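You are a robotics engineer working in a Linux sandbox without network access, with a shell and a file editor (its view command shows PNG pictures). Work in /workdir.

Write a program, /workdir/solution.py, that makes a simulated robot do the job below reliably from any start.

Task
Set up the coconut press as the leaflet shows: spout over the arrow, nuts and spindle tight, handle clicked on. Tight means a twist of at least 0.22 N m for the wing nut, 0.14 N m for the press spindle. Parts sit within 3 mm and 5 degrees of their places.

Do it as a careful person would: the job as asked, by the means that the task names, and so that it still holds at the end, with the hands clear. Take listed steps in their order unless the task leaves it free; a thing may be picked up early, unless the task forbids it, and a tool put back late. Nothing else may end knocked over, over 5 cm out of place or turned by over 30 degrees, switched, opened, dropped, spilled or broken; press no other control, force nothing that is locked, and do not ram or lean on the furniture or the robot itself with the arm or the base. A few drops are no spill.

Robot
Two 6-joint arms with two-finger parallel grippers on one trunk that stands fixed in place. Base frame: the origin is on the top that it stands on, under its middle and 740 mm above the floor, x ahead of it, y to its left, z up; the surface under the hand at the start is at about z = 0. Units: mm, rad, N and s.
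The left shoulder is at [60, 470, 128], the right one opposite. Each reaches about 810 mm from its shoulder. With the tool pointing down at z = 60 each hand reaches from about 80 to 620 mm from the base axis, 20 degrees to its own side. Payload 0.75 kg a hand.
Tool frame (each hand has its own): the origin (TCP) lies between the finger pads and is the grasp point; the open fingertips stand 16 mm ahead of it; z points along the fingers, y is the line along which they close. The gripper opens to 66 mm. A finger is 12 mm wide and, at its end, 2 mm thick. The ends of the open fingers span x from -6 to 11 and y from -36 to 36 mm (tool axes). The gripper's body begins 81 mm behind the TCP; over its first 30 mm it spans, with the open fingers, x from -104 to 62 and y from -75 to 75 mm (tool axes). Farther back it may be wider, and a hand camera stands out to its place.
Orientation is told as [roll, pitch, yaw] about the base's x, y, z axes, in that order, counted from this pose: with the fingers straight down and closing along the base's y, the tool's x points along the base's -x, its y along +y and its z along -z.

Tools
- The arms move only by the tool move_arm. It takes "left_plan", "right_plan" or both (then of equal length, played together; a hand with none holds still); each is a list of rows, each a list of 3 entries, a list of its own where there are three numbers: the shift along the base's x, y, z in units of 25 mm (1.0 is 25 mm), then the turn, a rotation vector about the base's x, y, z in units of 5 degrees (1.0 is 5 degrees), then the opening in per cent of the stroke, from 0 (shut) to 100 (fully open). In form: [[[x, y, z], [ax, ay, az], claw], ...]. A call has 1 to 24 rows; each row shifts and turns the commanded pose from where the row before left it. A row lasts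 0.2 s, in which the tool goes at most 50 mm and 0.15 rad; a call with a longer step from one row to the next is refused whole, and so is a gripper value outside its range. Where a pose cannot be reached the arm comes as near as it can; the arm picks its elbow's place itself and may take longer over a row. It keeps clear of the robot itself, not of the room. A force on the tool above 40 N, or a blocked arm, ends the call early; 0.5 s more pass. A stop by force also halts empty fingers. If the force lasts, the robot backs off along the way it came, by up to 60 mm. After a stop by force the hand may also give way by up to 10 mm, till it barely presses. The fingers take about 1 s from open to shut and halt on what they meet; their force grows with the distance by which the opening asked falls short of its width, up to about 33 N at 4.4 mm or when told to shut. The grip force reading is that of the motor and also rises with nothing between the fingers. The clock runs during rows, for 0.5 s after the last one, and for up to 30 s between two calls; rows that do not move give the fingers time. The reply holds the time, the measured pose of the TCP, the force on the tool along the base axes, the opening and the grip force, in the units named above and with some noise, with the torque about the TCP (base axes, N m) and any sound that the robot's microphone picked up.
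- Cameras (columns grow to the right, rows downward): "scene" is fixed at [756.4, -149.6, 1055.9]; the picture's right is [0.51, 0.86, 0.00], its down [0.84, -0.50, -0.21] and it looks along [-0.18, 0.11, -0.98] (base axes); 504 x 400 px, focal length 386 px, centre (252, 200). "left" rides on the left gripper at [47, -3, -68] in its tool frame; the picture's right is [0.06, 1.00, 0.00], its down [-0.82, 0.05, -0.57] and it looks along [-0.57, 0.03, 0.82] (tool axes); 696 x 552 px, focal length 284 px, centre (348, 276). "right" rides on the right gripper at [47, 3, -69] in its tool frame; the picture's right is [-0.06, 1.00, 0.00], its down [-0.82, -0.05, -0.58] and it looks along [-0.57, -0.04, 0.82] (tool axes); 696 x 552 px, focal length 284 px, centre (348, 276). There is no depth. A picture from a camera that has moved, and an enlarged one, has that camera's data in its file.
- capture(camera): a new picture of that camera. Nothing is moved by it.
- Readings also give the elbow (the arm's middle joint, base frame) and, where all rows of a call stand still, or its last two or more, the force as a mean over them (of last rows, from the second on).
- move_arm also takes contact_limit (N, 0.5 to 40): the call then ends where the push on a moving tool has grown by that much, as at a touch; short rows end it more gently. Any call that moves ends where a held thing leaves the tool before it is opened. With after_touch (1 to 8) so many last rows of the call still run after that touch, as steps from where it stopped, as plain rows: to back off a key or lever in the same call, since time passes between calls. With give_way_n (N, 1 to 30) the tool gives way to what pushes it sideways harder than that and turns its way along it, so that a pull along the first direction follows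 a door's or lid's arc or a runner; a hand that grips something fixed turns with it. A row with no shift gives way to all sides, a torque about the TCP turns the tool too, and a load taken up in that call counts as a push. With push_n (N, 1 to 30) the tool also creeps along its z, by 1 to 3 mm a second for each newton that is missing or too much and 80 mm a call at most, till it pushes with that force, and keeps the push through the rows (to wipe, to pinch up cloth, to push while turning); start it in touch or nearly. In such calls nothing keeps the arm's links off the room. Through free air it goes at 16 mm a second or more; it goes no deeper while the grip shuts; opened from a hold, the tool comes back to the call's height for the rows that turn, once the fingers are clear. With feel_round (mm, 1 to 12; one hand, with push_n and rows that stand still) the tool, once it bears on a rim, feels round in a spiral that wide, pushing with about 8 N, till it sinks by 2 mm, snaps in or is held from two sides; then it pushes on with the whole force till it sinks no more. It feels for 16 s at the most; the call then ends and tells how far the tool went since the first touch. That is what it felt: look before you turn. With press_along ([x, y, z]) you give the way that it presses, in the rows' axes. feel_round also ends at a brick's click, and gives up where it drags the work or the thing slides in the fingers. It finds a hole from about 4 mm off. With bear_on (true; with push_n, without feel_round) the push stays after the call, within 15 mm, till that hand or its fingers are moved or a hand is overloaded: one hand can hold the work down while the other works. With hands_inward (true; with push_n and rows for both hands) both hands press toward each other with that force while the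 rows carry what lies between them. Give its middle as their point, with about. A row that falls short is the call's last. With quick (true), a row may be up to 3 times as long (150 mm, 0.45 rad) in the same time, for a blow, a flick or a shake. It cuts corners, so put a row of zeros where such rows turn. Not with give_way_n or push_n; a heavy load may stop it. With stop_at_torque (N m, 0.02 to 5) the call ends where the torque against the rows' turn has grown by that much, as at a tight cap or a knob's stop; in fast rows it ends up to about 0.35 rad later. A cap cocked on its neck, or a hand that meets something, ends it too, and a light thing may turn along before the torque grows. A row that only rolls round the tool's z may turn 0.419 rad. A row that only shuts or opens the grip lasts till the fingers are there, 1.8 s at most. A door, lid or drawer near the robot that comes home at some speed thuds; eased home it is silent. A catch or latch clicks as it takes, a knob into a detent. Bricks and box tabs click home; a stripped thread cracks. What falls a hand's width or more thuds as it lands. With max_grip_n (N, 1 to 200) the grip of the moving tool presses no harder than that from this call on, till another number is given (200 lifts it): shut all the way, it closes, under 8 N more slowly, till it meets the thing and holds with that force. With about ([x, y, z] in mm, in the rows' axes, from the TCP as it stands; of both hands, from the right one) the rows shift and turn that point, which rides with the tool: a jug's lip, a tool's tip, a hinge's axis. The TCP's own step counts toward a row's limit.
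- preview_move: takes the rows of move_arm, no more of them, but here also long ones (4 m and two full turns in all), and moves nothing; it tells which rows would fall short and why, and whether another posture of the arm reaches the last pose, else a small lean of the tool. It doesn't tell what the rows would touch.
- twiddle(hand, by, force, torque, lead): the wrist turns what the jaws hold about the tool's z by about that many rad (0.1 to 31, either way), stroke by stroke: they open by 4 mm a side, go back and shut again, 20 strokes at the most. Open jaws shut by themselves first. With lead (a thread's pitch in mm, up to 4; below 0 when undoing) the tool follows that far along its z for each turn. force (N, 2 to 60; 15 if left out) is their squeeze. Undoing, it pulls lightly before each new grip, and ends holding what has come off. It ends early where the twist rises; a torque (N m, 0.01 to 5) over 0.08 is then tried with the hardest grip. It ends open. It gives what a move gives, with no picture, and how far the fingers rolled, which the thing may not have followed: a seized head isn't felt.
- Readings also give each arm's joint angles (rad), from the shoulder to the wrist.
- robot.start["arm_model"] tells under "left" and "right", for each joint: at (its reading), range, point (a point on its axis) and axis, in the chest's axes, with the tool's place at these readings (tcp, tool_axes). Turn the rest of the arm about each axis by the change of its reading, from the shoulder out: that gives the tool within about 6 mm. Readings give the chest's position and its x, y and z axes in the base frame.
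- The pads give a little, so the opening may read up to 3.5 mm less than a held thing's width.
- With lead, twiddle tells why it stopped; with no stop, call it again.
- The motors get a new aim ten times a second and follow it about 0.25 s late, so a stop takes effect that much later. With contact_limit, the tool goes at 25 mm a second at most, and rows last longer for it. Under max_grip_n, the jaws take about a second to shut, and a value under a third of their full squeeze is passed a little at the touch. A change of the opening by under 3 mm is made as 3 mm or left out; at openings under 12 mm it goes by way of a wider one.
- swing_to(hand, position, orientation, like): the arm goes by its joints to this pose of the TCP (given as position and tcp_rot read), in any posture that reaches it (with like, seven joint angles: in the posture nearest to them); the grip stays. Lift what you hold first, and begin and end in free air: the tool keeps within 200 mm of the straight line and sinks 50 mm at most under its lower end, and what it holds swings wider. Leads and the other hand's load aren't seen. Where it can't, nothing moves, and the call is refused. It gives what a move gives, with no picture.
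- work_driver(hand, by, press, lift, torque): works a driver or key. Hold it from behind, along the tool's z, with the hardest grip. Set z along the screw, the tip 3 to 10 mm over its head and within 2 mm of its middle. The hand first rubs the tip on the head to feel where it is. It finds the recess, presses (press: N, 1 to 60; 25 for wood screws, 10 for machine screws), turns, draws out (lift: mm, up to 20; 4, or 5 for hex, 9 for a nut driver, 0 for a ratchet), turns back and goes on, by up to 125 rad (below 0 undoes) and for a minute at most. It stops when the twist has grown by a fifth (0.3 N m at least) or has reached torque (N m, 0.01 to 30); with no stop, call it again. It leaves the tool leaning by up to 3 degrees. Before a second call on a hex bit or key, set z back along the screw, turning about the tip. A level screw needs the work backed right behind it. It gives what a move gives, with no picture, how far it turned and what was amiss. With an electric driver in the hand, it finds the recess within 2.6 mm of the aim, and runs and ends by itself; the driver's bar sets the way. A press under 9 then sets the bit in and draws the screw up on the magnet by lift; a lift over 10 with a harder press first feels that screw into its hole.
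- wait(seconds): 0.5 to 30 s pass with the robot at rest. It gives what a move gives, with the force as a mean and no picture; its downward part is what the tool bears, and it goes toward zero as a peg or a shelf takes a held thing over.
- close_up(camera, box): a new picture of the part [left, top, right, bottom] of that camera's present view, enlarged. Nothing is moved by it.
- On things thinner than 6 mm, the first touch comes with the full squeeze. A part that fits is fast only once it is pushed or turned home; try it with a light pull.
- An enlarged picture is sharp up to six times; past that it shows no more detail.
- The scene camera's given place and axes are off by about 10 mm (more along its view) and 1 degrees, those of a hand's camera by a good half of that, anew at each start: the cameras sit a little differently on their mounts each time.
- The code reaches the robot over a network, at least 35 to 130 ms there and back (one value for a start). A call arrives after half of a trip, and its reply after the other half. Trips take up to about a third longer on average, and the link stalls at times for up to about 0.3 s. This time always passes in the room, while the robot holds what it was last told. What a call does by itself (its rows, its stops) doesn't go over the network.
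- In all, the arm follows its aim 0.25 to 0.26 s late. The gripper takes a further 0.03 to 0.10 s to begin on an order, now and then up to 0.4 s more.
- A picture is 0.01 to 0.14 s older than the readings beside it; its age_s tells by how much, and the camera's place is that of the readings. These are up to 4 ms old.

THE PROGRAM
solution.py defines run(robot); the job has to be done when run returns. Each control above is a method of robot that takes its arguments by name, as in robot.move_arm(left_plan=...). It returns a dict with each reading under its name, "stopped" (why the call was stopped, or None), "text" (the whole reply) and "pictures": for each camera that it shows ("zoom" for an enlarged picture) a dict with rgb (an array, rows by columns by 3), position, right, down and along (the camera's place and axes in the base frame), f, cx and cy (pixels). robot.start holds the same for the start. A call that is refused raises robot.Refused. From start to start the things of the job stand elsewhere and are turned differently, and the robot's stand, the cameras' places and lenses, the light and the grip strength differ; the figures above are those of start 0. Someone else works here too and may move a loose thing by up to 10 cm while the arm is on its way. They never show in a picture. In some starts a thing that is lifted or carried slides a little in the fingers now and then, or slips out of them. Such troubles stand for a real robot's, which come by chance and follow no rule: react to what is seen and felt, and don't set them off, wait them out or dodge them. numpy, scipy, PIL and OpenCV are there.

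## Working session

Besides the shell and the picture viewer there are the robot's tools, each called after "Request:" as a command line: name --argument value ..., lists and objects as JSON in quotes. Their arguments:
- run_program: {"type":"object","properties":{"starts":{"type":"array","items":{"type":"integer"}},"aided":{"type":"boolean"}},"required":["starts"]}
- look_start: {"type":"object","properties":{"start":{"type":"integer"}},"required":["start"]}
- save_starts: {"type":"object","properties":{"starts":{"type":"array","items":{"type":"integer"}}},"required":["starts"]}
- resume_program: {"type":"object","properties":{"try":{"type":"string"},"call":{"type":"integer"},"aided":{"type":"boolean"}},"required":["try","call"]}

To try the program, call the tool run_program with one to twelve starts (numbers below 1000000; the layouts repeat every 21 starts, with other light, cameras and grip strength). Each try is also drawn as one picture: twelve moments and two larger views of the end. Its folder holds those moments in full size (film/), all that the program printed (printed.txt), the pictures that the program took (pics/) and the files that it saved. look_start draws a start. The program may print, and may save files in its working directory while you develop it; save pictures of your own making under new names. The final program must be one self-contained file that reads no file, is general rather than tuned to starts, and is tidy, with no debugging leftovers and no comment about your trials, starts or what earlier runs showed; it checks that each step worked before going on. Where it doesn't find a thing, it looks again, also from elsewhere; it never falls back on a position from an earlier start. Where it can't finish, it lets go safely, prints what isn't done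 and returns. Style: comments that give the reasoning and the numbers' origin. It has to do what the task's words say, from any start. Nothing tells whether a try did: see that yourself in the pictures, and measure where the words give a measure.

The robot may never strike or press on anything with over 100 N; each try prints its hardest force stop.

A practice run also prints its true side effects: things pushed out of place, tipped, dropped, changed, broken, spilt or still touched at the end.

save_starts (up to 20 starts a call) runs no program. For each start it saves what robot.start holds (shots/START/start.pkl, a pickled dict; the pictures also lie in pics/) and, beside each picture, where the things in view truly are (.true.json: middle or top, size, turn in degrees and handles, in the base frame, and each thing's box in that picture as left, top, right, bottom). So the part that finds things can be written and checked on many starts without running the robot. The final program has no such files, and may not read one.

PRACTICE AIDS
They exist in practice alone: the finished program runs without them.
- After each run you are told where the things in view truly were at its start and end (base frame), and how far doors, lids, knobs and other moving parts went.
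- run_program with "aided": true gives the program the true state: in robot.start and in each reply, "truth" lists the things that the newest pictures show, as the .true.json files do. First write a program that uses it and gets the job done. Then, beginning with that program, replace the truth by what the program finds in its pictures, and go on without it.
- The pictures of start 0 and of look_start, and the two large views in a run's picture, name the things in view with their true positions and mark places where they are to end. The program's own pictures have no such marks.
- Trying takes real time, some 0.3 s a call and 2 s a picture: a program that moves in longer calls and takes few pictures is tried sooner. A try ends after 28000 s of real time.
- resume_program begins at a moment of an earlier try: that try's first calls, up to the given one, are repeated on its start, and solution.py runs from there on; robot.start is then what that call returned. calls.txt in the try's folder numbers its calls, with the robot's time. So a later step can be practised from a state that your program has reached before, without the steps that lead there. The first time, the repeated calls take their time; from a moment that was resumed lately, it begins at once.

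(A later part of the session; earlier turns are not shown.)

```bash
cd /workdir && cat src/h_job.py
```

```text
# ---------------------------------------------------------------- moving and finding

# Areas of the table as (x0, x1, y0, y1); the scene camera takes one enlarged picture of each.
RIGHT, MIDDLE, LEFT = (310, 730, -510, -80), (230, 720, -200, 220), (370, 730, 90, 500)
TABLE = [(x, x + 320, y, y + 400) for x in (150, 470) for y in (-600, -200, 200)]


def corners(area):
    return np.array([(x, y, z) for x in area[:2] for y in area[2:] for z in (0, 60)], float)


class Looker(Bench):
    """Takes the cameras to where they see."""

    def other(self, arm):
        return self.right if arm is self.left else self.left

    def nearest(self, point):
        return min(self.arms, key=lambda arm: norm(point - arm.links.shoulder))

    def travel(self, arm, goal):
        for leg in Room(self, arm).route(goal):
            if np.abs(leg[-1] - arm.links.q).max() > .01:
                arm.follow(leg, 25. if arm.held else 40.)

    def parking(self, arm):
        """In front of the shoulder, where the arm hides little from the scene camera."""
        return shift(300, 500 * np.sign(arm.links.shoulder[1]), 260) @ pointing(0)

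    def park(self, *arms):
        for arm in arms:
            if norm((arm.pose() - self.parking(arm))[:3, 3]) > 40:
                self.travel(arm, self.parking(arm))

    def look(self, arm, thing, *marks, at=None, margin=12., least=.35, moved=None):
        """One picture by the hand's camera, enlarged on the thing. True if the thing was seen."""
        picture = self.shoot(arm.camera, thing.skin() if at is None else at, margin)
        seen = self.observe(arm.camera, picture, thing, least, moved)
        for mark in marks:
            self.observe(arm.camera, picture, mark, least=.5)
        return seen

    def viewpoints(self, arm, point, distance, leans=(20, 40)):
        """Poses of the tool, within reach, from which its camera sees the point just past the fingertips."""
        leans = [spin(2, a * DEG) @ spin(1, -b * DEG) @ spin(2, -a * DEG) for a in range(0, 360, 30) for b in leans]
        turns = [R @ pointing(roll * DEG) for R in [np.eye(4), *leans] for roll in range(0, 360, 45)]
        poses = [shift(*point - apply(R @ arm.camera.place, distance * unit((0, -.35, 1)))) @ R for R in turns]
        return [T for T in poses if arm.slack(arm.angles(T)) > .15]

    def go_to_any(self, arm, poses, room=25):
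        """Takes the arm to the first of the poses that has room and a free way. False if there is none."""
        around = Room(self, arm)
        for T in itertools.islice((T for T in poses if around.clearance(arm.angles(T)) > room), 6):
            try:
                around.route(T)
            except Trouble:
                continue
            self.travel(arm, T)
            return True
        return False

    def watch(self, arm, thing, marks):
        """Takes the arm to where its camera tells best how the thing stands against the marks."""
        def doubt(T):
            saved = self.known.covariance.copy(), arm.links.q
            arm.links.q = arm.angles(T)
            arm.tool.loosen(STRAY, keep=0.)
            thing.loosen(spread(2., 2., 3., 3.))
            for body in (thing, *marks):
                matcher, seen = self.matcher(arm.camera, arm.camera.wide, body), inv(arm.camera.pose()) @ body.pose()
                points, _, normal = matcher.visible(seen, 4)
                J = matcher.rates(seen, points, normal)
                self.accept(arm.camera, body, seen, J.T @ J / 4)
            total = np.trace(self.known.doubt(thing, marks[0])[3:, 3:])
            self.known.covariance, arm.links.q = saved
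            return total

        room = Room(self, arm)
        poses = self.viewpoints(arm, thing.pose()[:3, 3], 220, (20, 40, 60))
        return self.go_to_any(arm, sorted((T for T in poses if room.clearance(arm.angles(T)) > 25), key=doubt))

    def overview(self, points):
        """A picture of these points from above by the nearer hand: (camera, picture), or None."""
        arm = self.nearest(points.mean(0))
        self.park(self.other(arm))
        poses = self.viewpoints(arm, points.mean(0), 350)
        if self.go_to_any(arm, sorted(poses, key=lambda T: -(T @ arm.camera.place)[2, 3])):
            return arm.camera, self.shoot(arm.camera, points)
        return None

    def find(self, thing):
        """Looks for a thing round its last place, then all over the table, then with the hands' cameras."""
        x, y = thing.pose()[:2, 3]
        near = (x - 130, x + 130, y - 130, y + 130)
        self.park(*self.arms)
        for areas in ([near], TABLE):
            if self.search(thing, [(self.scene, self.shoot(self.scene, corners(area)), area) for area in areas]):
                return
        for area in [near, *TABLE]:
            view = self.overview(corners(area))
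            if view and self.search(thing, [(*view, area)], least=.5):
                return
        raise Trouble(f'the {thing.name} was not found')

    def survey(self):
        """Finds the things with the scene camera, first where they are laid out for the job."""
        for arm in self.arms:
            arm.anchor()
            arm.follow([arm.angles(self.parking(arm))], 45.)
        shots = {area: self.shoot(self.scene, corners(area)) for area in (RIGHT, MIDDLE, LEFT)}
        for thing, shot, area in ((self.base, MIDDLE, (430, 640, -100, 180)), (self.rack, LEFT, (480, 620, 200, 410)),
                                  (self.board, RIGHT, (480, 620, -400, -190)),
                                  (self.leaflet, MIDDLE, (220, 360, -80, 130))):
            if not self.search(thing, [(self.scene, shots[shot], area)], (np.pi / 2, .4)):
                self.find(thing)
        for thing in (self.pan, self.basket, self.plate):
            self.search(thing, [(self.scene, shots[RIGHT], RIGHT)])
        for thing in (self.beam, self.handle, self.spindle, *self.nuts):
            self.search(thing, [(self.scene, shots[LEFT], LEFT)], least=.3)
        self.search(self.bundle, [(self.scene, shots[area], area) for area in (RIGHT, MIDDLE)])

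    def calibrate(self, arm):
        """Looks at the base three times, each time from where the tool's true pose is least certain."""
        def doubt(T):
            here, arm.links.q = arm.links.q, arm.angles(T)
            total = np.trace(self.known.doubt(arm.tool, self.base)[3:, 3:])
            arm.links.q = here
            return total

        if not self.base.found:
            self.find(self.base)
        tried, seen = [], 0
        while seen < 3:
            poses = sorted(self.viewpoints(arm, apply(self.base.pose(), (0, 0, 50)), 280), key=doubt, reverse=True)
            # Before the first look the hand may be 25 mm from where it is read.
            poses = (T for T in poses if all(norm((T - U)[:3, 3]) > 40 for U in tried))
            if len(tried) > seen + 2 or not self.go_to_any(arm, poses, room=34):
                self.base.found = False
                raise Trouble(f'the {arm.side} camera does not show the base')
            tried.append(arm.pose())
            picture = self.shoot(arm.camera)
            seen += self.observe_fingers(arm, picture) and self.observe(arm.camera, picture, self.base, least=.5)
        self.park(arm)

    def arrow_turn(self):
        """0 or a half turn: on which of the base's long sides the brass arrow shows on the green paint."""
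        patch = [(x, y, BASE_TOP) for x in range(-2, 3) for y in range(-65, -59)]
        for by_hand in (False, True):
            view = self.overview(self.base.skin()) if by_hand else (
                self.scene, self.shoot(self.scene, self.base.skin(), 15))
            if view and self.observe(*view, self.base):
                camera, picture = view
                seen = inv(camera.pose()) @ self.base.pose()
                spots = [picture.project(apply(seen @ spin(2, turn), patch)) for turn in (0, np.pi)]
                red = [cv2.remap(picture.log, *uv.T[:, None].astype(np.float32), cv2.INTER_LINEAR)[0].mean(0)
                       @ (1, -1, 0) for uv in spots]
                if abs(red[0] - red[1]) > .3:
                    return np.pi * np.argmax(red)
        raise Trouble('the arrow on the base was not found')


# ---------------------------------------------------------------- handling

def in_fingers(thing, twist_deg, pivot_deg, slide, across):
    """A covariance for a held thing, which pivots and slides between the pads more easily than it leaves their plane."""
    A = adjoint(inv(thing.place))
    return A @ np.diag(np.square([twist_deg * DEG, pivot_deg * DEG, twist_deg * DEG, slide, across, slide])) @ A.T


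class Handler(Looker):
    """Picks things up and puts them down."""

    def see_held(self, arm, eye, *marks, at=None):
        """Has the camera of the arm eye see how the held thing sits; it may have slid in the fingers."""
        thing = arm.held
        thing.loosen(in_fingers(thing, .8, 1.2, .7, .4))
        return self.look(eye, thing, *marks, at=at, margin=20 if eye is arm else 40,
                         moved=in_fingers(thing, 5., 9., 6., 1.5))

    def check_held(self, arm, *marks, at=None):
        if arm.gap < HOLDS[arm.held.name].width - 5 or not self.see_held(arm, arm, *marks, at=at):
            raise Trouble(f'the {arm.held.name} is not in the hand as it was')

    def take(self, thing, arm, grasp):
        """Grips the thing, lifts it and sees how it sits in the hand."""
        hold = HOLDS[thing.name]
        self.park(self.other(arm))
        arm.grip(hold.opening, max_grip_n=200)
        self.travel(arm, thing.pose() @ grasp @ shift(z=-55))
        thing.loosen(spread(4. if tilt_of(thing.pose()) > DEG else .5, 6., 3., 1.))
        # Someone may move it while the hand comes, so it gets a second look from close by.
        for back in (-25, 0):
            if not self.look(arm, thing, least=.42, moved=spread(2., 10., 8., 1.)):
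                thing.found = False
                raise Trouble(f'the {thing.name} is not where it was')
            arm.line(thing.pose() @ grasp @ shift(z=back))
            arm.settle(thing.pose() @ grasp @ shift(z=back), within=(2., 2., 1.2, 1.5))
        arm.grip(0, max_grip_n=hold.force)
        if abs(arm.gap - hold.width) > 5:
            thing.found = False
            raise Trouble(f'the fingers missed the {thing.name}')
        thing.hand_to(arm.tool)
        thing.loosen(in_fingers(thing, 3., 3., 1.2, 1.2))
        arm.held = thing
        arm.line(shift(z=lift_of(thing)) @ arm.pose(), 8., free=False)
        self.check_held(arm)

    def way_in(self, arm, seat):
        """The turn about its axis with which the held thing best goes into the seat, or None."""
        choices = [(0., lifted(arm.carrying(seat.pose() @ S), seat.release, seat.rise), S) for S in twins(seat.period)]
        best = Room(self, arm).best(choices, arm.gap)

    def lower(self, arm, seat):
        """Carries the held thing over its seat and lets it down into it."""
        thing, turn, watcher = arm.held, self.way_in(arm, seat), None
        if turn is None:
            raise Trouble(f'the {thing.name} cannot be brought to its place in this grip')

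        def over(z):
            return seat.pose() @ turn @ shift(z=z)

        def height():
            return seat.miss(thing)[3]

        def look():
            both = np.vstack([thing.skin(), apply(over(0), thing.shape.skin)])
            self.check_held(arm, *seat.marks, at=both)
            if watcher:
                self.see_held(arm, watcher, *seat.marks, at=both)

        def slide():
            """Short steps, so that the soft arm presses with a few N only where the thing stands on a rim."""
            end = seat.release - 1.5
            for z in [*np.arange(seat.mouth - 6, end + 3, -12), end]:
                arm.line(arm.carrying(over(z)), 3., free=False)
                if height() > max(z, seat.release) + 4:
                    return False
            look()
            arm.relax()
            return height() < seat.release + 2

        def feel():
            for _ in range(4):  # the beam finds its studs one at a time
                before = height()
                arm.press(6 if thing is self.beam else 4, 6, feel_round=3)
                look()
                if height() < seat.release + (.8 if seat.thread else 2):
                    return True
                if height() > before - 1:
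                    break
            return False

        def drop():
            """The fingers don't fit in beside it, so it is centred where their tips clear the rim by 4 mm."""
            tips = apply(inv(thing.pose()) @ arm.pose(), finger_shape(arm.gap).skin)[:, 2].min()
            goal = seat.mouth + 4 - tips
            arm.line(arm.carrying(over(goal + 4)), 5.)
            for _ in range(4):
                look()
                if arm.settle(over(goal), thing, seat.within, tries=0):
                    break
                arm.settle(over(goal), thing, seat.within)
            return seat.miss(thing)[2] < 2 and height() > goal - 2.5

        self.travel(arm, arm.carrying(over(seat.rise)))
        look()
        arm.line(arm.carrying(over(seat.mouth + 10)), 10.)
        for attempt in range(5):
            # The beam hides the studs from the camera of the hand that holds it.
            if seat.marks and attempt == (0 if thing is self.beam else 2):
                watcher = self.other(arm) if self.watch(self.other(arm), thing, seat.marks) else None
            arm.settle(over(seat.mouth + 6), thing, (1., seat.within[1], 1.5, 2.))
            look()
            arm.settle(over(seat.mouth + 3), thing, seat.within)
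            way = 'feel' if seat.way == 'slide' and attempt % 2 else seat.way
            if {'slide': slide, 'feel': feel, 'drop': drop}[way]():
                break
        else:
            raise Trouble(f'the {thing.name} does not go into its place')
        # Pan, basket and plate each have a millimetre of play, which would add up, and the handle 6 degrees.
        for _ in range(3):
            _, yaw, offset, _ = seat.miss(thing)
            if seat.marks and seat.way == 'slide' and (abs(yaw) > 2 or offset > 1.2):
                arm.settle(over(height() + .5), thing, (2., 1., .6, 2.), tries=2)
                look()

    def let_go(self, arm, seat):
        thing = arm.held
        arm.grip(HOLDS[thing.name].opening, max_grip_n=200)
        arm.held = None
        if seat.way == 'drop':
            thing.put(seat.parent, seat.place, spread(.5, 1., 1.5, .5))
        else:
            thing.hand_to(seat.parent)
            thing.loosen(spread(2., 2., 1., 1.5))
        self.back_off(arm)

    def back_off(self, arm):
        arm.line(arm.raised(arm.pose() @ shift(z=-45), 0))

    def recover(self):
        """After a mishap: puts down what a hand still holds and takes both hands away."""
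        for arm in sorted(self.arms, key=lambda arm: arm.held is not None):
            thing = arm.held
            arm.anchor()
            if thing:
                arm.line(arm.raised(arm.pose(), arm.pose()[2, 3] + 30), 8., free=False)
                thing.loosen(spread(10., 10., 5., 5.))
                if arm.gap > .3 and self.see_held(arm, arm):
                    self.set_down(arm)
                else:
                    thing.hand_to(None)
                    thing.found, arm.held = False, None
            elif norm((arm.pose() - self.parking(arm))[:3, 3]) > 40:
                arm.grip(arm.gap + 12, max_grip_n=200)
                self.back_off(arm)
            self.park(arm)

    def set_down(self, arm):
        for place in itertools.islice(free_places(self, arm.held, arm.pose()[:2, 3]), 40):
            if self.way_in(arm, place) is not None:
                self.lower(arm, place)
                return self.let_go(arm, place)
        raise Trouble(f'there is no place to put down the {arm.held.name}')

    def bring(self, thing, seat):
        """Brings the thing into its seat, if need be by way of a new grip. Gives the arm that did it."""
        for _ in range(3):
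            plan = plan_transfer(self, thing, thing.pose(), seat)
            place, (arm, grasp) = (seat, plan) if plan else plan_stopover(self, thing, seat)
            self.take(thing, arm, grasp)
            self.lower(arm, place)
            self.let_go(arm, place)
            if place is seat:
                return arm
            self.look(arm, thing, margin=25)
        raise Trouble(f'no grip brings the {thing.name} to its place')
```

```bash
cd /workdir && cat src/i_press.py; cat dev/hook.py; cat mk.sh build.sh
```

```text
# ---------------------------------------------------------------- the press

# The pitches were counted in close-ups. A wing nut looks the same after half a turn, the
# spindle's square after a quarter, so each stroke ends as the last one began.
NUT_THREAD = Thread(1.25, .22, np.pi, 17, 8)
SPINDLE_THREAD = Thread(3., .14, np.pi / 2, 66, 10)


class Job(Handler):
    def workplace(self):
        """Where both hands reach the press: as near to the leaflet as it goes.

        Midway between the shoulders neither hand stands upright over the spindle; 25 mm to one
        side one nearly does. The left side is better, since the rack is there.
        """
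        leaflet = self.leaflet.pose()
        others = [thing for thing in self.things if thing.found and thing not in (self.base, self.leaflet)]
        places = []
        for y in range(-40, 60, 5):
            T = leaflet @ shift((y - leaflet[1, 3]) / leaflet[1, 0], -80)
            T = shift(*T[:2, 3]) @ spin(2, yaw_of(self.base.pose()) + wrap(yaw_of(T) - yaw_of(self.base.pose()), np.pi))
            room = min(apart(self.base.shape, T, thing.shape, thing.pose()) for thing in others)
            places.append((min(abs(T[1, 3] - 25), abs(T[1, 3] + 25) + 20) + 10 * max(10 - room, 0), T))
        return min(places, key=lambda place: place[0])[1]

    def post_grasp(self, arm, goal):
        """A grasp low on the arm's post, in the base's frame, that works from here to the goal.

        A post that is dragged along the pads creeps, at worst out of the tips, so a pad should push it.
        """
        x = POST_X * np.sign(self.base.pose()[1, 0] * arm.links.shoulder[1])
        here, there = Room(self, arm), Room(self, arm, {self.base: goal})
        grasps = [((z - 45) / 30 + abs(lean - 45) / 40, shift(x, 0, z) @ pointing(yaw * DEG, lean * DEG) @ shift(-3))
                  for z in (45, 55, 65, 75, 85) for lean in (20, 30, 40, 50, 60) for yaw in range(0, 360, 15)]
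        drag, choices = -unit((inv(self.base.pose()) @ goal)[:2, 3]), []
        for cost, G in grasps:
            outward = unit(G[:2, 2]) @ drag
            choices.append((cost + 2 * abs(outward) + 3 * max(outward, 0) + there.strain([goal @ G]),
                            [self.base.pose() @ G @ shift(z=z) for z in (0, -30, -60)], G))
        choices = [c for c in choices if c[0] < np.inf and there.clearance(arm.angles(goal @ c[2]), 40) > 7]
        best = here.best(choices, 40)
        if not best:
            raise Trouble(f'the {arm.side} hand cannot get at its post')
        return best[1]

    def together(self, aims):
        """Plays one aim for each arm at the same time."""
        n = max(len(arm.dense([aim], 12.)) for arm, aim in zip(self.arms, aims))
        reply = self.robot.move_arm(**{arm.side + '_plan': arm.rows(np.linspace(arm.aim, aim, n + 1)[1:])
                                       for arm, aim in zip(self.arms, aims)})
        for arm in self.arms:
            arm.take_reply(reply)
        if reply['stopped']:
            raise Trouble(f"the arms were {reply['stopped']}")

    def slide_base(self, goal):
        """Each hand pulls at its post, the harder the farther it is behind."""
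        start = self.base.pose()
        grasps = [inv(start) @ arm.pose() for arm in self.arms]
        n = 1 + int(norm((goal - start)[:3, 3]) / 15)
        pulls = [5 * unit((goal - start)[:3, 3]) for _ in self.arms]  # it slides at about 15 N in all
        for k in range(1, n + 4):
            wanted = [between(start, goal, min(k / n, 1)) @ G for G in grasps]
            self.together([arm.lead([arm.angles(T)])[0] + arm.give(pull)
                           for arm, T, pull in zip(self.arms, wanted, pulls)])
            behind = np.array([(T - arm.pose())[:3, 3] * (1, 1, 0) for arm, T in zip(self.arms, wanted)])
            # The posts keep their distance, so an error in it must not make the arms fight.
            across = unit((wanted[0] - wanted[1])[:3, 3] * (1, 1, 0))
            behind -= np.outer((behind - behind.mean(0)) @ across, across)
            if k >= n and max(norm(behind, axis=1)) < 4:
                break
            for pull, way in zip(pulls, behind):
                pull += np.clip(.15 * way, -2, 2)
        self.together([arm.links.q + arm.sag for arm in self.arms])
        left, right = (apply(arm.pose() @ inv(G), (G[0, 3], 0, 0)) for arm, G in zip(self.arms, grasps))
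        across = (left - right) * np.sign(grasps[0][0, 3])
        self.base.put(None, shift(*(left + right)[:2] / 2) @ spin(2, np.arctan2(across[1], across[0])),
                      spread(.05, 3., 5., .1))

    def fetch_base(self):
        """Slides the base to where the hands can work on it from above."""
        base = self.base
        if not base.found:
            self.find(base)
        goal = self.workplace()
        if norm((goal - base.pose())[:3, 3]) < 12:
            return
        grasps = [self.post_grasp(arm, goal) for arm in self.arms]
        try:
            for arm, G in zip(self.arms, grasps):
                arm.grip(40)
                self.travel(arm, base.pose() @ G @ shift(z=-60))
            for arm, G in zip(self.arms, grasps):
                if not self.look(arm, base):
                    raise Trouble('the base is not where it was')
                arm.line(base.pose() @ G)
                arm.settle(base.pose() @ G, within=(2., 2., 1.5, 3.))
            for arm in self.arms:
                arm.grip(0)
                if abs(arm.gap - 14) > 3:
                    raise Trouble(f'the {arm.side} hand missed its post')
            self.slide_base(goal)
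            for arm in self.arms:
                arm.grip(40)
                arm.line(arm.pose() @ shift(z=-60))
            if not any([self.look(arm, base) for arm in self.arms]):
                raise Trouble('the base is not where it was pulled to')
        except Trouble:
            base.found = False
            raise
        self.park(*self.arms)

    def upright(self, arm, thing, z, depth, stroke=0.):
        """The most upright tool pose on the thing's axis that the arm reaches, closing along its x.

        The height z lies depth mm behind the fingers' ends, and the wrist is rolled back for a stroke.
        """
        point = apply(thing.pose(), (0, 0, z))
        away = spin(2, np.arctan2(*(point - arm.links.shoulder)[1::-1]))
        for lean in np.arange(0, 30) * DEG:
            poses = [shift(*point) @ away @ spin(1, -lean) @ inv(away) @ pointing(yaw_of(thing.pose() @ S) + np.pi / 2)
                     @ shift(z=depth - 16) for S in twins(thing.period)]
            T = min(poses, key=lambda T: (arm.angles(T)[5] + stroke / 2 + .3) % (2 * np.pi))
            if arm.slack(arm.angles(T)) > .08:
                return T
        raise Trouble(f'the {arm.side} hand cannot get over the {thing.name}')

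    def see_seated(self, arm, thing, seat, doubt):
        thing.loosen(doubt)
        if not self.look(arm, thing, *seat.marks, margin=25, moved=spread(4., 15., 3., 3.)):
            thing.found = False
            raise Trouble(f'the {thing.name} is not where it was put')

    def stroke(self, arm, thread, drags):
        """Rolls the wrist through one stroke. True if the twist grew to tight on the way.

        The reading holds the wrist's friction, so that of the free strokes (drags) is taken off,
        and 0.07 N m are added for what it wanders.
        """
        end = thread.stroke / 2
        while arm.links.q[5] < end - .05:
            if arm.roll(end - arm.aim[5], .25, stop_at_torque=.6 * thread.tight):
                drags.append(arm.twist)
                break
            for _ in range(8):
                arm.roll(.05)
                if arm.twist - np.median(drags or [.1]) > thread.tight + .07:
                    arm.relax()
                    return True
        return False

    def screw(self, thing, seat):
        """Turns the thing down, stroke by stroke, till it is tight on its seat."""
        thread, width, drags = seat.thread, HOLDS[thing.name].width, []
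        arm = self.nearest(thing.pose()[:3, 3])
        self.park(self.other(arm))
        arm.grip(width + 9, max_grip_n=200)
        self.travel(arm, arm.raised(self.upright(arm, thing, thread.grip, thread.depth, thread.stroke) @ shift(z=-30), 0))
        arm.anchor()
        tight = False
        for stroke in range(int(seat.release / thread.pitch * 2 * np.pi / thread.stroke) + 8):
            if stroke < 2 or stroke % 4 == 0 or tight:
                self.see_seated(arm, thing, seat, spread(1., 4., .5, 1.))
                if tight and seat.miss(thing)[3] < 2:  # any higher it only bound in the fingers
                    arm.grip(width + 12)
                    return self.back_off(arm)
            T = self.upright(arm, thing, thread.grip, thread.depth, thread.stroke)
            if stroke == 0 or tight:
                arm.line(T, 8.)
            arm.settle(T, within=(1.5, 3., 1.2, 1.5))
            arm.grip(width - 8)
            if abs(arm.gap - width) > 4:
                raise Trouble(f'the fingers missed the {thing.name}')
            if seat.miss(thing)[3] > seat.release - 1:  # a light push starts the thread
                arm.play([arm.links.q + arm.sag + arm.give(-4 * UP)])
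            start = arm.links.q[5]
            tight = self.stroke(arm, thread, drags)
            turned = arm.links.q[5] - start
            thing.place = thing.place @ spin(2, -turned) @ shift(z=-thread.pitch * turned / (2 * np.pi))
            arm.grip(width + 9, then=() if tight else arm.rolled(-thread.stroke))
        raise Trouble(f'the {thing.name} does not come tight')

    def click(self, thing, seat):
        """Presses the handle home with a fingertip either side of the square, till the snap is heard."""
        def fast():
            sounds = self.left.sounds, self.right.sounds
            return sum(s.count('snap') - s.count('pop') for s in sounds) > 0

        arm = self.nearest(thing.pose()[:3, 3])
        if not fast():
            self.park(self.other(arm))
            arm.grip(18)
            self.travel(arm, arm.raised(self.upright(arm, thing, 16, 0) @ shift(z=-25), 0))
            self.see_seated(arm, thing, seat, spread(1., 2., .5, 1.))
            T = self.upright(arm, thing, 20, 0) @ shift(-4)
            arm.line(T, 8.)
            arm.settle(T, within=(2., 3., 1., 1.5))
            for force in (20, 25, 30):  # push fits take up to 25 N
                if not fast():
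                    arm.press(force, 24)
            self.back_off(arm)
        if not fast():
            raise Trouble('the handle did not click')

    def sits(self, thing, seat):
        """Whether the thing is in its seat, with a margin on the task's 3 mm and 5 degrees.

        What is screwed or clicked on only has to stand on its thread or square. The bundle shows
        poorly in the basket's shade; the plate's height tells later that it lies flat.
        """
        tilt, yaw, offset, height = seat.miss(thing)
        if thing is self.bundle:
            return offset < 7 and height < 10
        if seat.thread or thing is self.handle:
            return tilt < 8 and abs(yaw) < 4 and offset < 3 and -4 < height < seat.release + 2.5
        return tilt < 3 and abs(yaw) < 3.5 and offset < 2.8 and abs(height) < 2.2

    def mount(self, thing, seat):
        if not thing.found:
            self.find(thing)
        if not self.sits(thing, seat):
            arm = self.bring(thing, seat)
            self.see_seated(arm, thing, seat, spread(0, 0, 0, 0))
            if not self.sits(thing, seat) and self.watch(arm, thing, seat.marks):
                self.see_seated(arm, thing, seat, spread(1., 1., .7, 1.))
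            if not self.sits(thing, seat):
                raise Trouble(f'the {thing.name} does not sit right')
        if seat.thread:
            self.screw(thing, seat)
        elif thing is self.handle:
            self.click(thing, seat)

    def seats(self, arrow):
        """The parts in the leaflet's order, each with its seat; the sizes are those of the shapes."""
        base, pan, basket, beam, spindle = self.base, self.pan, self.basket, self.beam, self.spindle
        floor = BASE_TOP + PAN_FLOOR
        studs = [shift(side * POST_X * np.sign(base.pose()[1, 0]), 0, SHOULDER_Z + BEAM_HIGH) for side in (-1, 1)]
        return [
            (pan, Seat([base], shift(z=BASE_TOP) @ spin(2, arrow), 2 * np.pi, 4.8, 150, (1., 1., .6))),
            (basket, Seat([base, pan], shift(z=floor), 0, 5.5, 148, (1., 10., .6))),
            (self.bundle, Seat([base, basket, pan], shift(z=floor), 0, 70, 148, (2., 10., .8), 37, 'drop')),
            (self.plate, Seat([base, basket, pan], shift(z=floor + 55), 0, 15, 95, (1., 10., .5))),
            (beam, Seat([base], shift(z=SHOULDER_Z), np.pi, 27, 42, (.7, .3, .5), way='feel')),
            # A nut sinks 1.2 mm onto the stud's tip before its thread takes.
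            *[(nut, Seat([base, beam], stud, 0, 9, 24, (1., 10., .7), 7.8, 'feel', NUT_THREAD))
              for nut, stud in zip(self.nuts, studs)],
            (spindle, Seat([beam, base], shift(z=-18.5), 0, 42.5, 52, (1., 10., .7), 11.5, thread=SPINDLE_THREAD)),
            # The handle's catch bears it 2 mm over the collar.
            (self.handle, Seat([spindle, beam], shift(z=74), np.pi / 2, 14, 26, (1., 1.5, .7), 2))]

    def persist(self, step, *arguments):
        """Does a step, and after a mishap tries again."""
        for attempt in range(5):
            try:
                if attempt:
                    self.recover()
                return step(*arguments)
            except Trouble as trouble:
                print(f'Mishap: {trouble}.')
                last = trouble
        raise last

    def prepare(self):
        self.persist(self.survey)
        for arm in self.arms:
            self.persist(self.calibrate, arm)
        for thing in self.things:
            if not thing.found:
                self.persist(self.find, thing)
        self.persist(self.fetch_base)
        return self.persist(self.arrow_turn)


def run(robot):
    job = Job(robot)
    left = [job.pan, job.basket, job.bundle, job.plate, job.beam, *job.nuts, job.spindle, job.handle]
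    try:
        for thing, seat in job.seats(job.prepare()):
            job.persist(job.mount, thing, seat)
            left.remove(thing)
        job.persist(job.park, *job.arms)
        print('The press is set up.')
    except Trouble as trouble:
        print(f"Gave up: {trouble}. Not done: {', '.join(thing.name for thing in left)}.")
        job.persist(job.recover)

# ======== development hooks
import pickle, os, time, base64, zlib, traceback
np.set_printoptions(precision=1,suppress=True,linewidth=200)
NAMES=dict(base='coconut press base',leaflet='coconut press leaflet',board='press parts board',rack='press parts rack',pan='drip pan',basket='pierced basket',plate='pressing plate',bundle='grated coconut bundle',beam='cross beam',handle='red press handle',spindle='press spindle'); NAMES['wing nut']='wing nut'
OFF=dict(pan=(0,-14.5,13),leaflet=(0,96.5,133),base=(0,0,80),board=(0,0,5),rack=(0,0,14.5),basket=(0,0,35),plate=(0,0,18),bundle=(0,0,27.5),beam=(0,0,12),handle=(0,0,8),spindle=(0,0,44)); OFF['wing nut']=(0,0,11)
class Proxy:
    def __init__(s,r,n=0): s.r=r; s.n=n; s.start=r.start; s.Refused=r.Refused; s.truth=r.start.get('truth'); s.trace=open('trace.txt','w')
    def __getattr__(s,name):
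        def call(**kw):
            o=getattr(s.r,name)(**kw); s.n+=1
            if 'left_position' in o: s.last=o
            if o.get('truth'): s.truth=o['truth']
            if o.get('stopped'): print(f'   [{s.n}] STOPPED',o['stopped'][:170])
            if 'out of reach' in o.get('text',''): print(f'   [{s.n}] OUT OF REACH')
            t=o.get('text','')
            for line in t.split('\n'):
                if 'sound' in line.lower() or 'heard' in line.lower() or 'microphone' in line.lower(): print(f'   [{s.n}]',line[:160])
            if name=='move_arm':
                for h in('left','right'):
                    if h+'_plan' in kw: s.trace.write(f"{s.n} {h} rows {len(kw[h+'_plan'])} p {np.array(o[h+'_position'])} f {np.array(o[h+'_ft_force'])} tq {o[h+'_torque']} gap {o[h+'_finger_gap']} {o[h+'_finger_force']}\n")
                s.trace.flush()
            return o
        return call
def terr(job,thing):
    l=[t for t in job.robot.truth or [] if t['name']==NAMES[thing.name]]
    if not l: return ''
    c=apply(thing.pose(),OFF[thing.name]); t=min(l,key=lambda t:norm(c-t['centre']))
    return f" err {c-t['centre']} yaw {wrap(yaw_of(thing.pose())-t['yaw']*DEG,thing.period)/DEG if thing.period else 0:.1f} tilt {tilt_of(thing.pose())/DEG:.1f}/{t['tilt']}"
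def dump(job,name):
    M=job.known.members; ix=lambda m:None if m is None else [k for k,x in enumerate(M) if x is m][0]
    D=dict(n=job.robot.n,start=job.start0,cov=job.known.covariance,members=[dict(parent=ix(m.parent),**{k:v for k,v in vars(m).items() if k not in('known','parent','shape','wide','slot')}) for m in M],
           arms=[dict(held=ix(a.held),**{k:v for k,v in vars(a).items() if k in('claw','sag','aim','gap','force','twist','sounds')}) for a in job.arms],extra={k:v for k,v in vars(job).items() if isinstance(v,(int,float,str,np.ndarray))})
    pickle.dump(D,open(f'ck_{name}.pkl','wb')); print(f"== {name} done at call {job.robot.n}, sim {job.robot.last['time']:.0f}s real {time.time()-T0:.0f}s",flush=True)
def load(robot,D):
    class R: start=D['start']
    job=Job(R); job.start0=D['start']; job.robot=Proxy(robot,globals().get('AT') or D['n']); M=job.known.members; job.known.covariance=D['cov']
    for m,d in zip(M,D['members']):
        vars(m).update(d); m.parent=None if d['parent'] is None else M[d['parent']]
    for a,d in zip(job.arms,D['arms']):
        vars(a).update(d); a.held=None if d['held'] is None else M[d['held']]; a.robot=job.robot
    vars(job).update(D['extra']); return job
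_shoot=Bench.shoot
def shoot(self,camera,*a,**k):
    p=_shoot(self,camera,*a,**k); p.n=self.robot.n; p.im=p.rgb[:,:,::-1].copy()
    if KEEP:
        M=self.known.members
        pickle.dump(dict(rgb=cv2.imencode('.png',p.rgb)[1],f=p.f,centre=p.centre,read=p.read,cam=camera.name,campose=camera.pose(),things=[(t.name,t.found,t.pose(),self.known.doubt(t,camera)) for t in self.things],arms=[(x.pose(),x.gap,x.links.q) for x in self.arms],truth=self.robot.truth),open(f'p{p.n:04d}.pkl','wb'))
    return p
Bench.shoot=shoot
def _dots(im,uv,col):
    for u in uv: cv2.circle(im,(int(round(u[0]*16)),int(round(u[1]*16))),14,col,-1,cv2.LINE_AA,4)
_find=Matcher.find
def find(self,*a,**k):
    global LAST; LAST=_find(self,*a,**k); return LAST
Matcher.find=find
_observe=Bench.observe
def observe(self,camera,picture,thing,*a,**k):
    ex=inv(camera.pose())@thing.pose(); m=self.matcher(camera,picture,thing)
    ok=_observe(self,camera,picture,thing,*a,**k); x=numbers(inv(ex)@LAST[1]); uv=m.visible(LAST[1],7)[1]
    if not(ok and LAST[0]>.55 and norm(x[3:])<1.5 and not VERBOSE): print(f'   [{picture.n}] {camera.name} sees {thing.name} {LAST[0]:.2f} n{len(uv)} {"" if ok else "NO "}moved {x[:3]/DEG} {x[3:]}'+terr(self,thing))
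    _dots(picture.im,uv,(0,255,0) if ok else (0,0,255)); cv2.imwrite(f'o{picture.n:04d}.jpg',picture.im); return ok
Bench.observe=observe
_search=Bench.search
def search(self,thing,*a,**k):
    ok=_search(self,thing,*a,**k)
    if not ok or VERBOSE: print('   search',thing.name,ok,thing.pose()[:3,3],terr(self,thing) if ok else '')
    return ok
Bench.search=search
def wrap_method(cls,name,before=None,after=None):
    f=getattr(cls,name)
    def g(self,*a,**k):
        if before: before(self,*a,**k)
        r=f(self,*a,**k)
        if after: after(self,r,*a,**k)
        return r
    setattr(cls,name,g)
SEAT=None
def fm(seat,t): return 'tilt %.1f yaw %.1f off %.1f h %.1f'%seat.miss(t)+f' xy {(inv(seat.pose())@t.pose())[:2,3]}'
def tmiss(j,t):
    l=[x for x in j.robot.truth or [] if x['name']==NAMES[t.name]]; b=[x for x in j.robot.truth or [] if x['name']==NAMES['base']]
    if not l or not b: return ''
    x=min(l,key=lambda x:norm(t.pose()[:3,3]-x['centre'])); return f" TRUE rel {np.subtract(x['centre'],b[0]['centre'])+(0,0,80)} yaw {x['yaw']-b[0]['yaw']} tilt {x['tilt']}"
def _lower(j,arm,seat):
    global SEAT; SEAT=seat
    if not seat.marks: print('   to free place',seat.pose()[:3,3])
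wrap_method(Handler,'lower',_lower)
def _take(j,t,arm,G):
    global SEAT; SEAT=None; print(f'[{j.robot.n}] take {t.name} {arm.side} lean {np.arcsin(-G[2,0])/DEG:.0f}/{np.arcsin(G[2,1])/DEG:.0f} at {t.pose()[:3,3]}')
wrap_method(Handler,'take',_take,lambda j,r,t,arm,G:print('   gap',arm.gap,j.robot.last[arm.side+'_finger_force']))
wrap_method(Handler,'see_held',None,lambda j,r,arm,eye,*a,**k:SEAT and print(f'   [{j.robot.n}] {eye.side[0]} {fm(SEAT,arm.held)} f {arm.force}'))
wrap_method(Job,'see_seated',None,lambda j,r,arm,t,seat,d:print(f'   [{j.robot.n}] SEATED {t.name} {fm(seat,t)}{tmiss(j,t)}'))
wrap_method(Job,'stroke',None,lambda j,r,arm,th,drags:print(f'   [{j.robot.n}] stroke {r} q5 {arm.links.q[5]:.2f} lean {180-tilt_of(arm.pose())/DEG:.0f} drag {drags[-1] if drags else 0:.2f} gap {arm.gap} f {arm.force}'))
wrap_method(Arm,'roll',None,lambda a,r,angle,*x,**k:angle==.05 and print(f'      creep {a.links.q[5]:.3f} twist {a.twist:.2f} gap {a.gap}'))
wrap_method(Arm,'press',None,lambda a,r,F,*x,**k:print(f'   [{a.robot.n}] pressed {F} {k}'))
wrap_method(Looker,'find',lambda j,t:print(f'[{j.robot.n}] find {t.name}'),lambda j,r,t:print('   found',t.pose()[:3,3],terr(j,t)))
wrap_method(Handler,'recover',lambda j:print(f'[{j.robot.n}] recover'))
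wrap_method(Job,'fetch_base',lambda j:print(f'[{j.robot.n}] fetch_base'),lambda j,r:print('   base at',j.base.pose()[:3,3],terr(j,j.base)))
def standard(job,upto=99):
    if CK:
        for a in job.arms:
            if not a.held: a.anchor()
    if not hasattr(job,'arrow'):
        job.arrow=float(job.prepare()); job.done=0; print('arrow',job.arrow); dump(job,'0prep')
    for k,(thing,seat) in enumerate(job.seats(job.arrow)):
        if k<job.done or k>=upto: continue
        job.persist(job.mount,thing,seat); job.done=k+1; dump(job,f"{k+1}{thing.name.split()[-1]}")
    job.persist(job.park,*job.arms); print('ALL DONE')
script=standard
KEEP=True; VERBOSE=False; CK=None; T0=time.time()
def run(robot):
    if CK: job=load(robot,pickle.loads(zlib.decompress(base64.b64decode(CK))))
    else:
        job=Job(Proxy(robot)); job.start0={k:v for k,v in robot.start.items() if k!='truth'}
        job.start0['pictures']={c:{**p,'rgb':np.zeros_like(p['rgb'])} for c,p in robot.start['pictures'].items()}
    try: script(job)
    except Exception:
        traceback.print_exc(file=__import__('sys').stdout); dump(job,'fail')
#!/bin/bash
# mk.sh script.py [checkpoint.pkl]: development build
cd /workdir; rm -f tmp/ck.py; touch tmp/ck.py
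if [ -n "$2" ]; then python - "$2" <<'P' 
import sys,base64,zlib,pickle
b=open(sys.argv[1],'rb').read(); open('/workdir/tmp/ck.py','w').write('CK=%r\n'%base64.b64encode(zlib.compress(b)).decode()); print('resume at call',pickle.loads(b)['n'])
P
fi
./build.sh dev/hook.py tmp/ck.py "$1"
#!/bin/bash
# build.sh [extra files]: src/*.py (+ dev hooks) -> solution.py
cd /workdir; cat src/[a-z]_*.py "$@" > solution.py; python -m py_compile solution.py && wc -l solution.py
```

```bash
cd /workdir && cat runs/034_start10/printed.txt | cut -c1-220 | tail -40; ls runs/034_start10 | head -50; cat dev/off.py
```

```text
[82] recover
[84] take pan right lean 0/0 at [ 630.  -201.4   10. ]
Mishap: the right arm finds no free way.
[85] recover
[87] take pan right lean 0/0 at [ 630.  -201.4   10. ]
Mishap: the right arm finds no free way.
[88] recover
[90] take pan right lean 0/0 at [ 630.  -201.4   10. ]
Mishap: the right arm finds no free way.
[91] recover
[93] take pan right lean 0/0 at [ 630.  -201.4   10. ]
Mishap: the right arm finds no free way.
Traceback (most recent call last):
  File "solution.py", line 2000, in run
    try: script(job)
         ~~~~~~^^^^^
  File "solution.py", line 1991, in standard
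    job.persist(job.mount,thing,seat); job.done=k+1; dump(job,f"{k+1}{thing.name.split()[-1]}")
    ~~~~~~~~~~~^^^^^^^^^^^^^^^^^^^^^^
  File "solution.py", line 1860, in persist
    raise last
  File "solution.py", line 1856, in persist
    return step(*arguments)
  File "solution.py", line 1821, in mount
    arm = self.bring(thing, seat)
  File "solution.py", line 1591, in bring
    self.take(thing, arm, grasp)
    ~~~~~~~~~^^^^^^^^^^^^^^^^^^^
  File "solution.py", line 1958, in g
    r=f(self,*a,**k)
  File "solution.py", line 1448, in take
    self.travel(arm, thing.pose() @ grasp @ shift(z=-55))
    ~~~~~~~~~~~^^^^^^^^^^^^^^^^^^^^^^^^^^^^^^^^^^^^^^^^^^
  File "solution.py", line 1281, in travel
    for leg in Room(self, arm).route(goal):
               ~~~~~~~~~~~~~~~~~~~~~^^^^^^
  File "solution.py", line 1131, in route
    raise Trouble(f'the {arm.side} arm finds no free way')
<run_path>.Trouble: the right arm finds no free way
== fail done at call 94, sim 205s real 237s
calls.txt
ck_0prep.pkl
ck_fail.pkl
film
film.png
o0011.jpg
o0016.jpg
o0020.jpg
o0027.jpg
o0032.jpg
o0037.jpg
o0049.jpg
o0051.jpg
o0073.jpg
o0074.jpg
o0081.jpg
p0005.pkl
p0006.pkl
p0007.pkl
p0011.pkl
p0016.pkl
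p0020.pkl
p0027.pkl
p0032.pkl
p0037.pkl
p0049.pkl
p0051.pkl
p0073.pkl
p0074.pkl
p0081.pkl
pics
printed.txt
solution.py
trace.txt
import sys,pickle,glob,json,time; sys.path.insert(0,"/workdir")
from solution import *
np.set_printoptions(precision=1,suppress=True,linewidth=200)
SH=dict(base=base_shape(),leaflet=leaflet_shape(),board=slab_shape(10),rack=slab_shape(29),pan=pan_shape(),basket=basket_shape(),plate=plate_shape(),bundle=bundle_shape(),beam=beam_shape(),handle=handle_shape(),spindle=spindle_shape()); SH['wing nut']=nut_shape()
def load(run,n):
    D=pickle.load(open(f'/workdir/runs/{run}/p{n:04d}.pkl','rb')); R=D['read']
    D['pic']=Picture(dict(rgb=cv2.imdecode(D['rgb'],1),f=D['f'],cx=D['centre'][0]+.5,cy=D['centre'][1]+.5,right=R[:3,0],down=R[:3,1],along=R[:3,2],position=R[:3,3]))
    D['th']={t[0]:t[2] for t in D['things']}; D['tr']={t['name']:np.array(t['centre']) for t in D['truth'] or []}
    return D
def matcher(D,name,shape=None):
    view=inv(D['campose']); sc=[(SH[t[0]],view@t[2],0.) for t in D['things'] if t[1] and t[0]!=name]
    if D['cam']!='scene':
        T,gap,q=D['arms'][D['cam']=='right']; sc.append((finger_shape(round(gap,1)),view@T,-.7))
    return Matcher(D['pic'],shape or SH[name],sc)
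def draw(D,m,T,f):
    im=D['pic'].rgb[:,:,::-1].copy()
    for u in m.visible(T,7)[1]: cv2.circle(im,(int(round(u[0]*16)),int(round(u[1]*16))),14,(0,255,0),-1,cv2.LINE_AA,4)
    cv2.imwrite(f,im)
class R: pass
```

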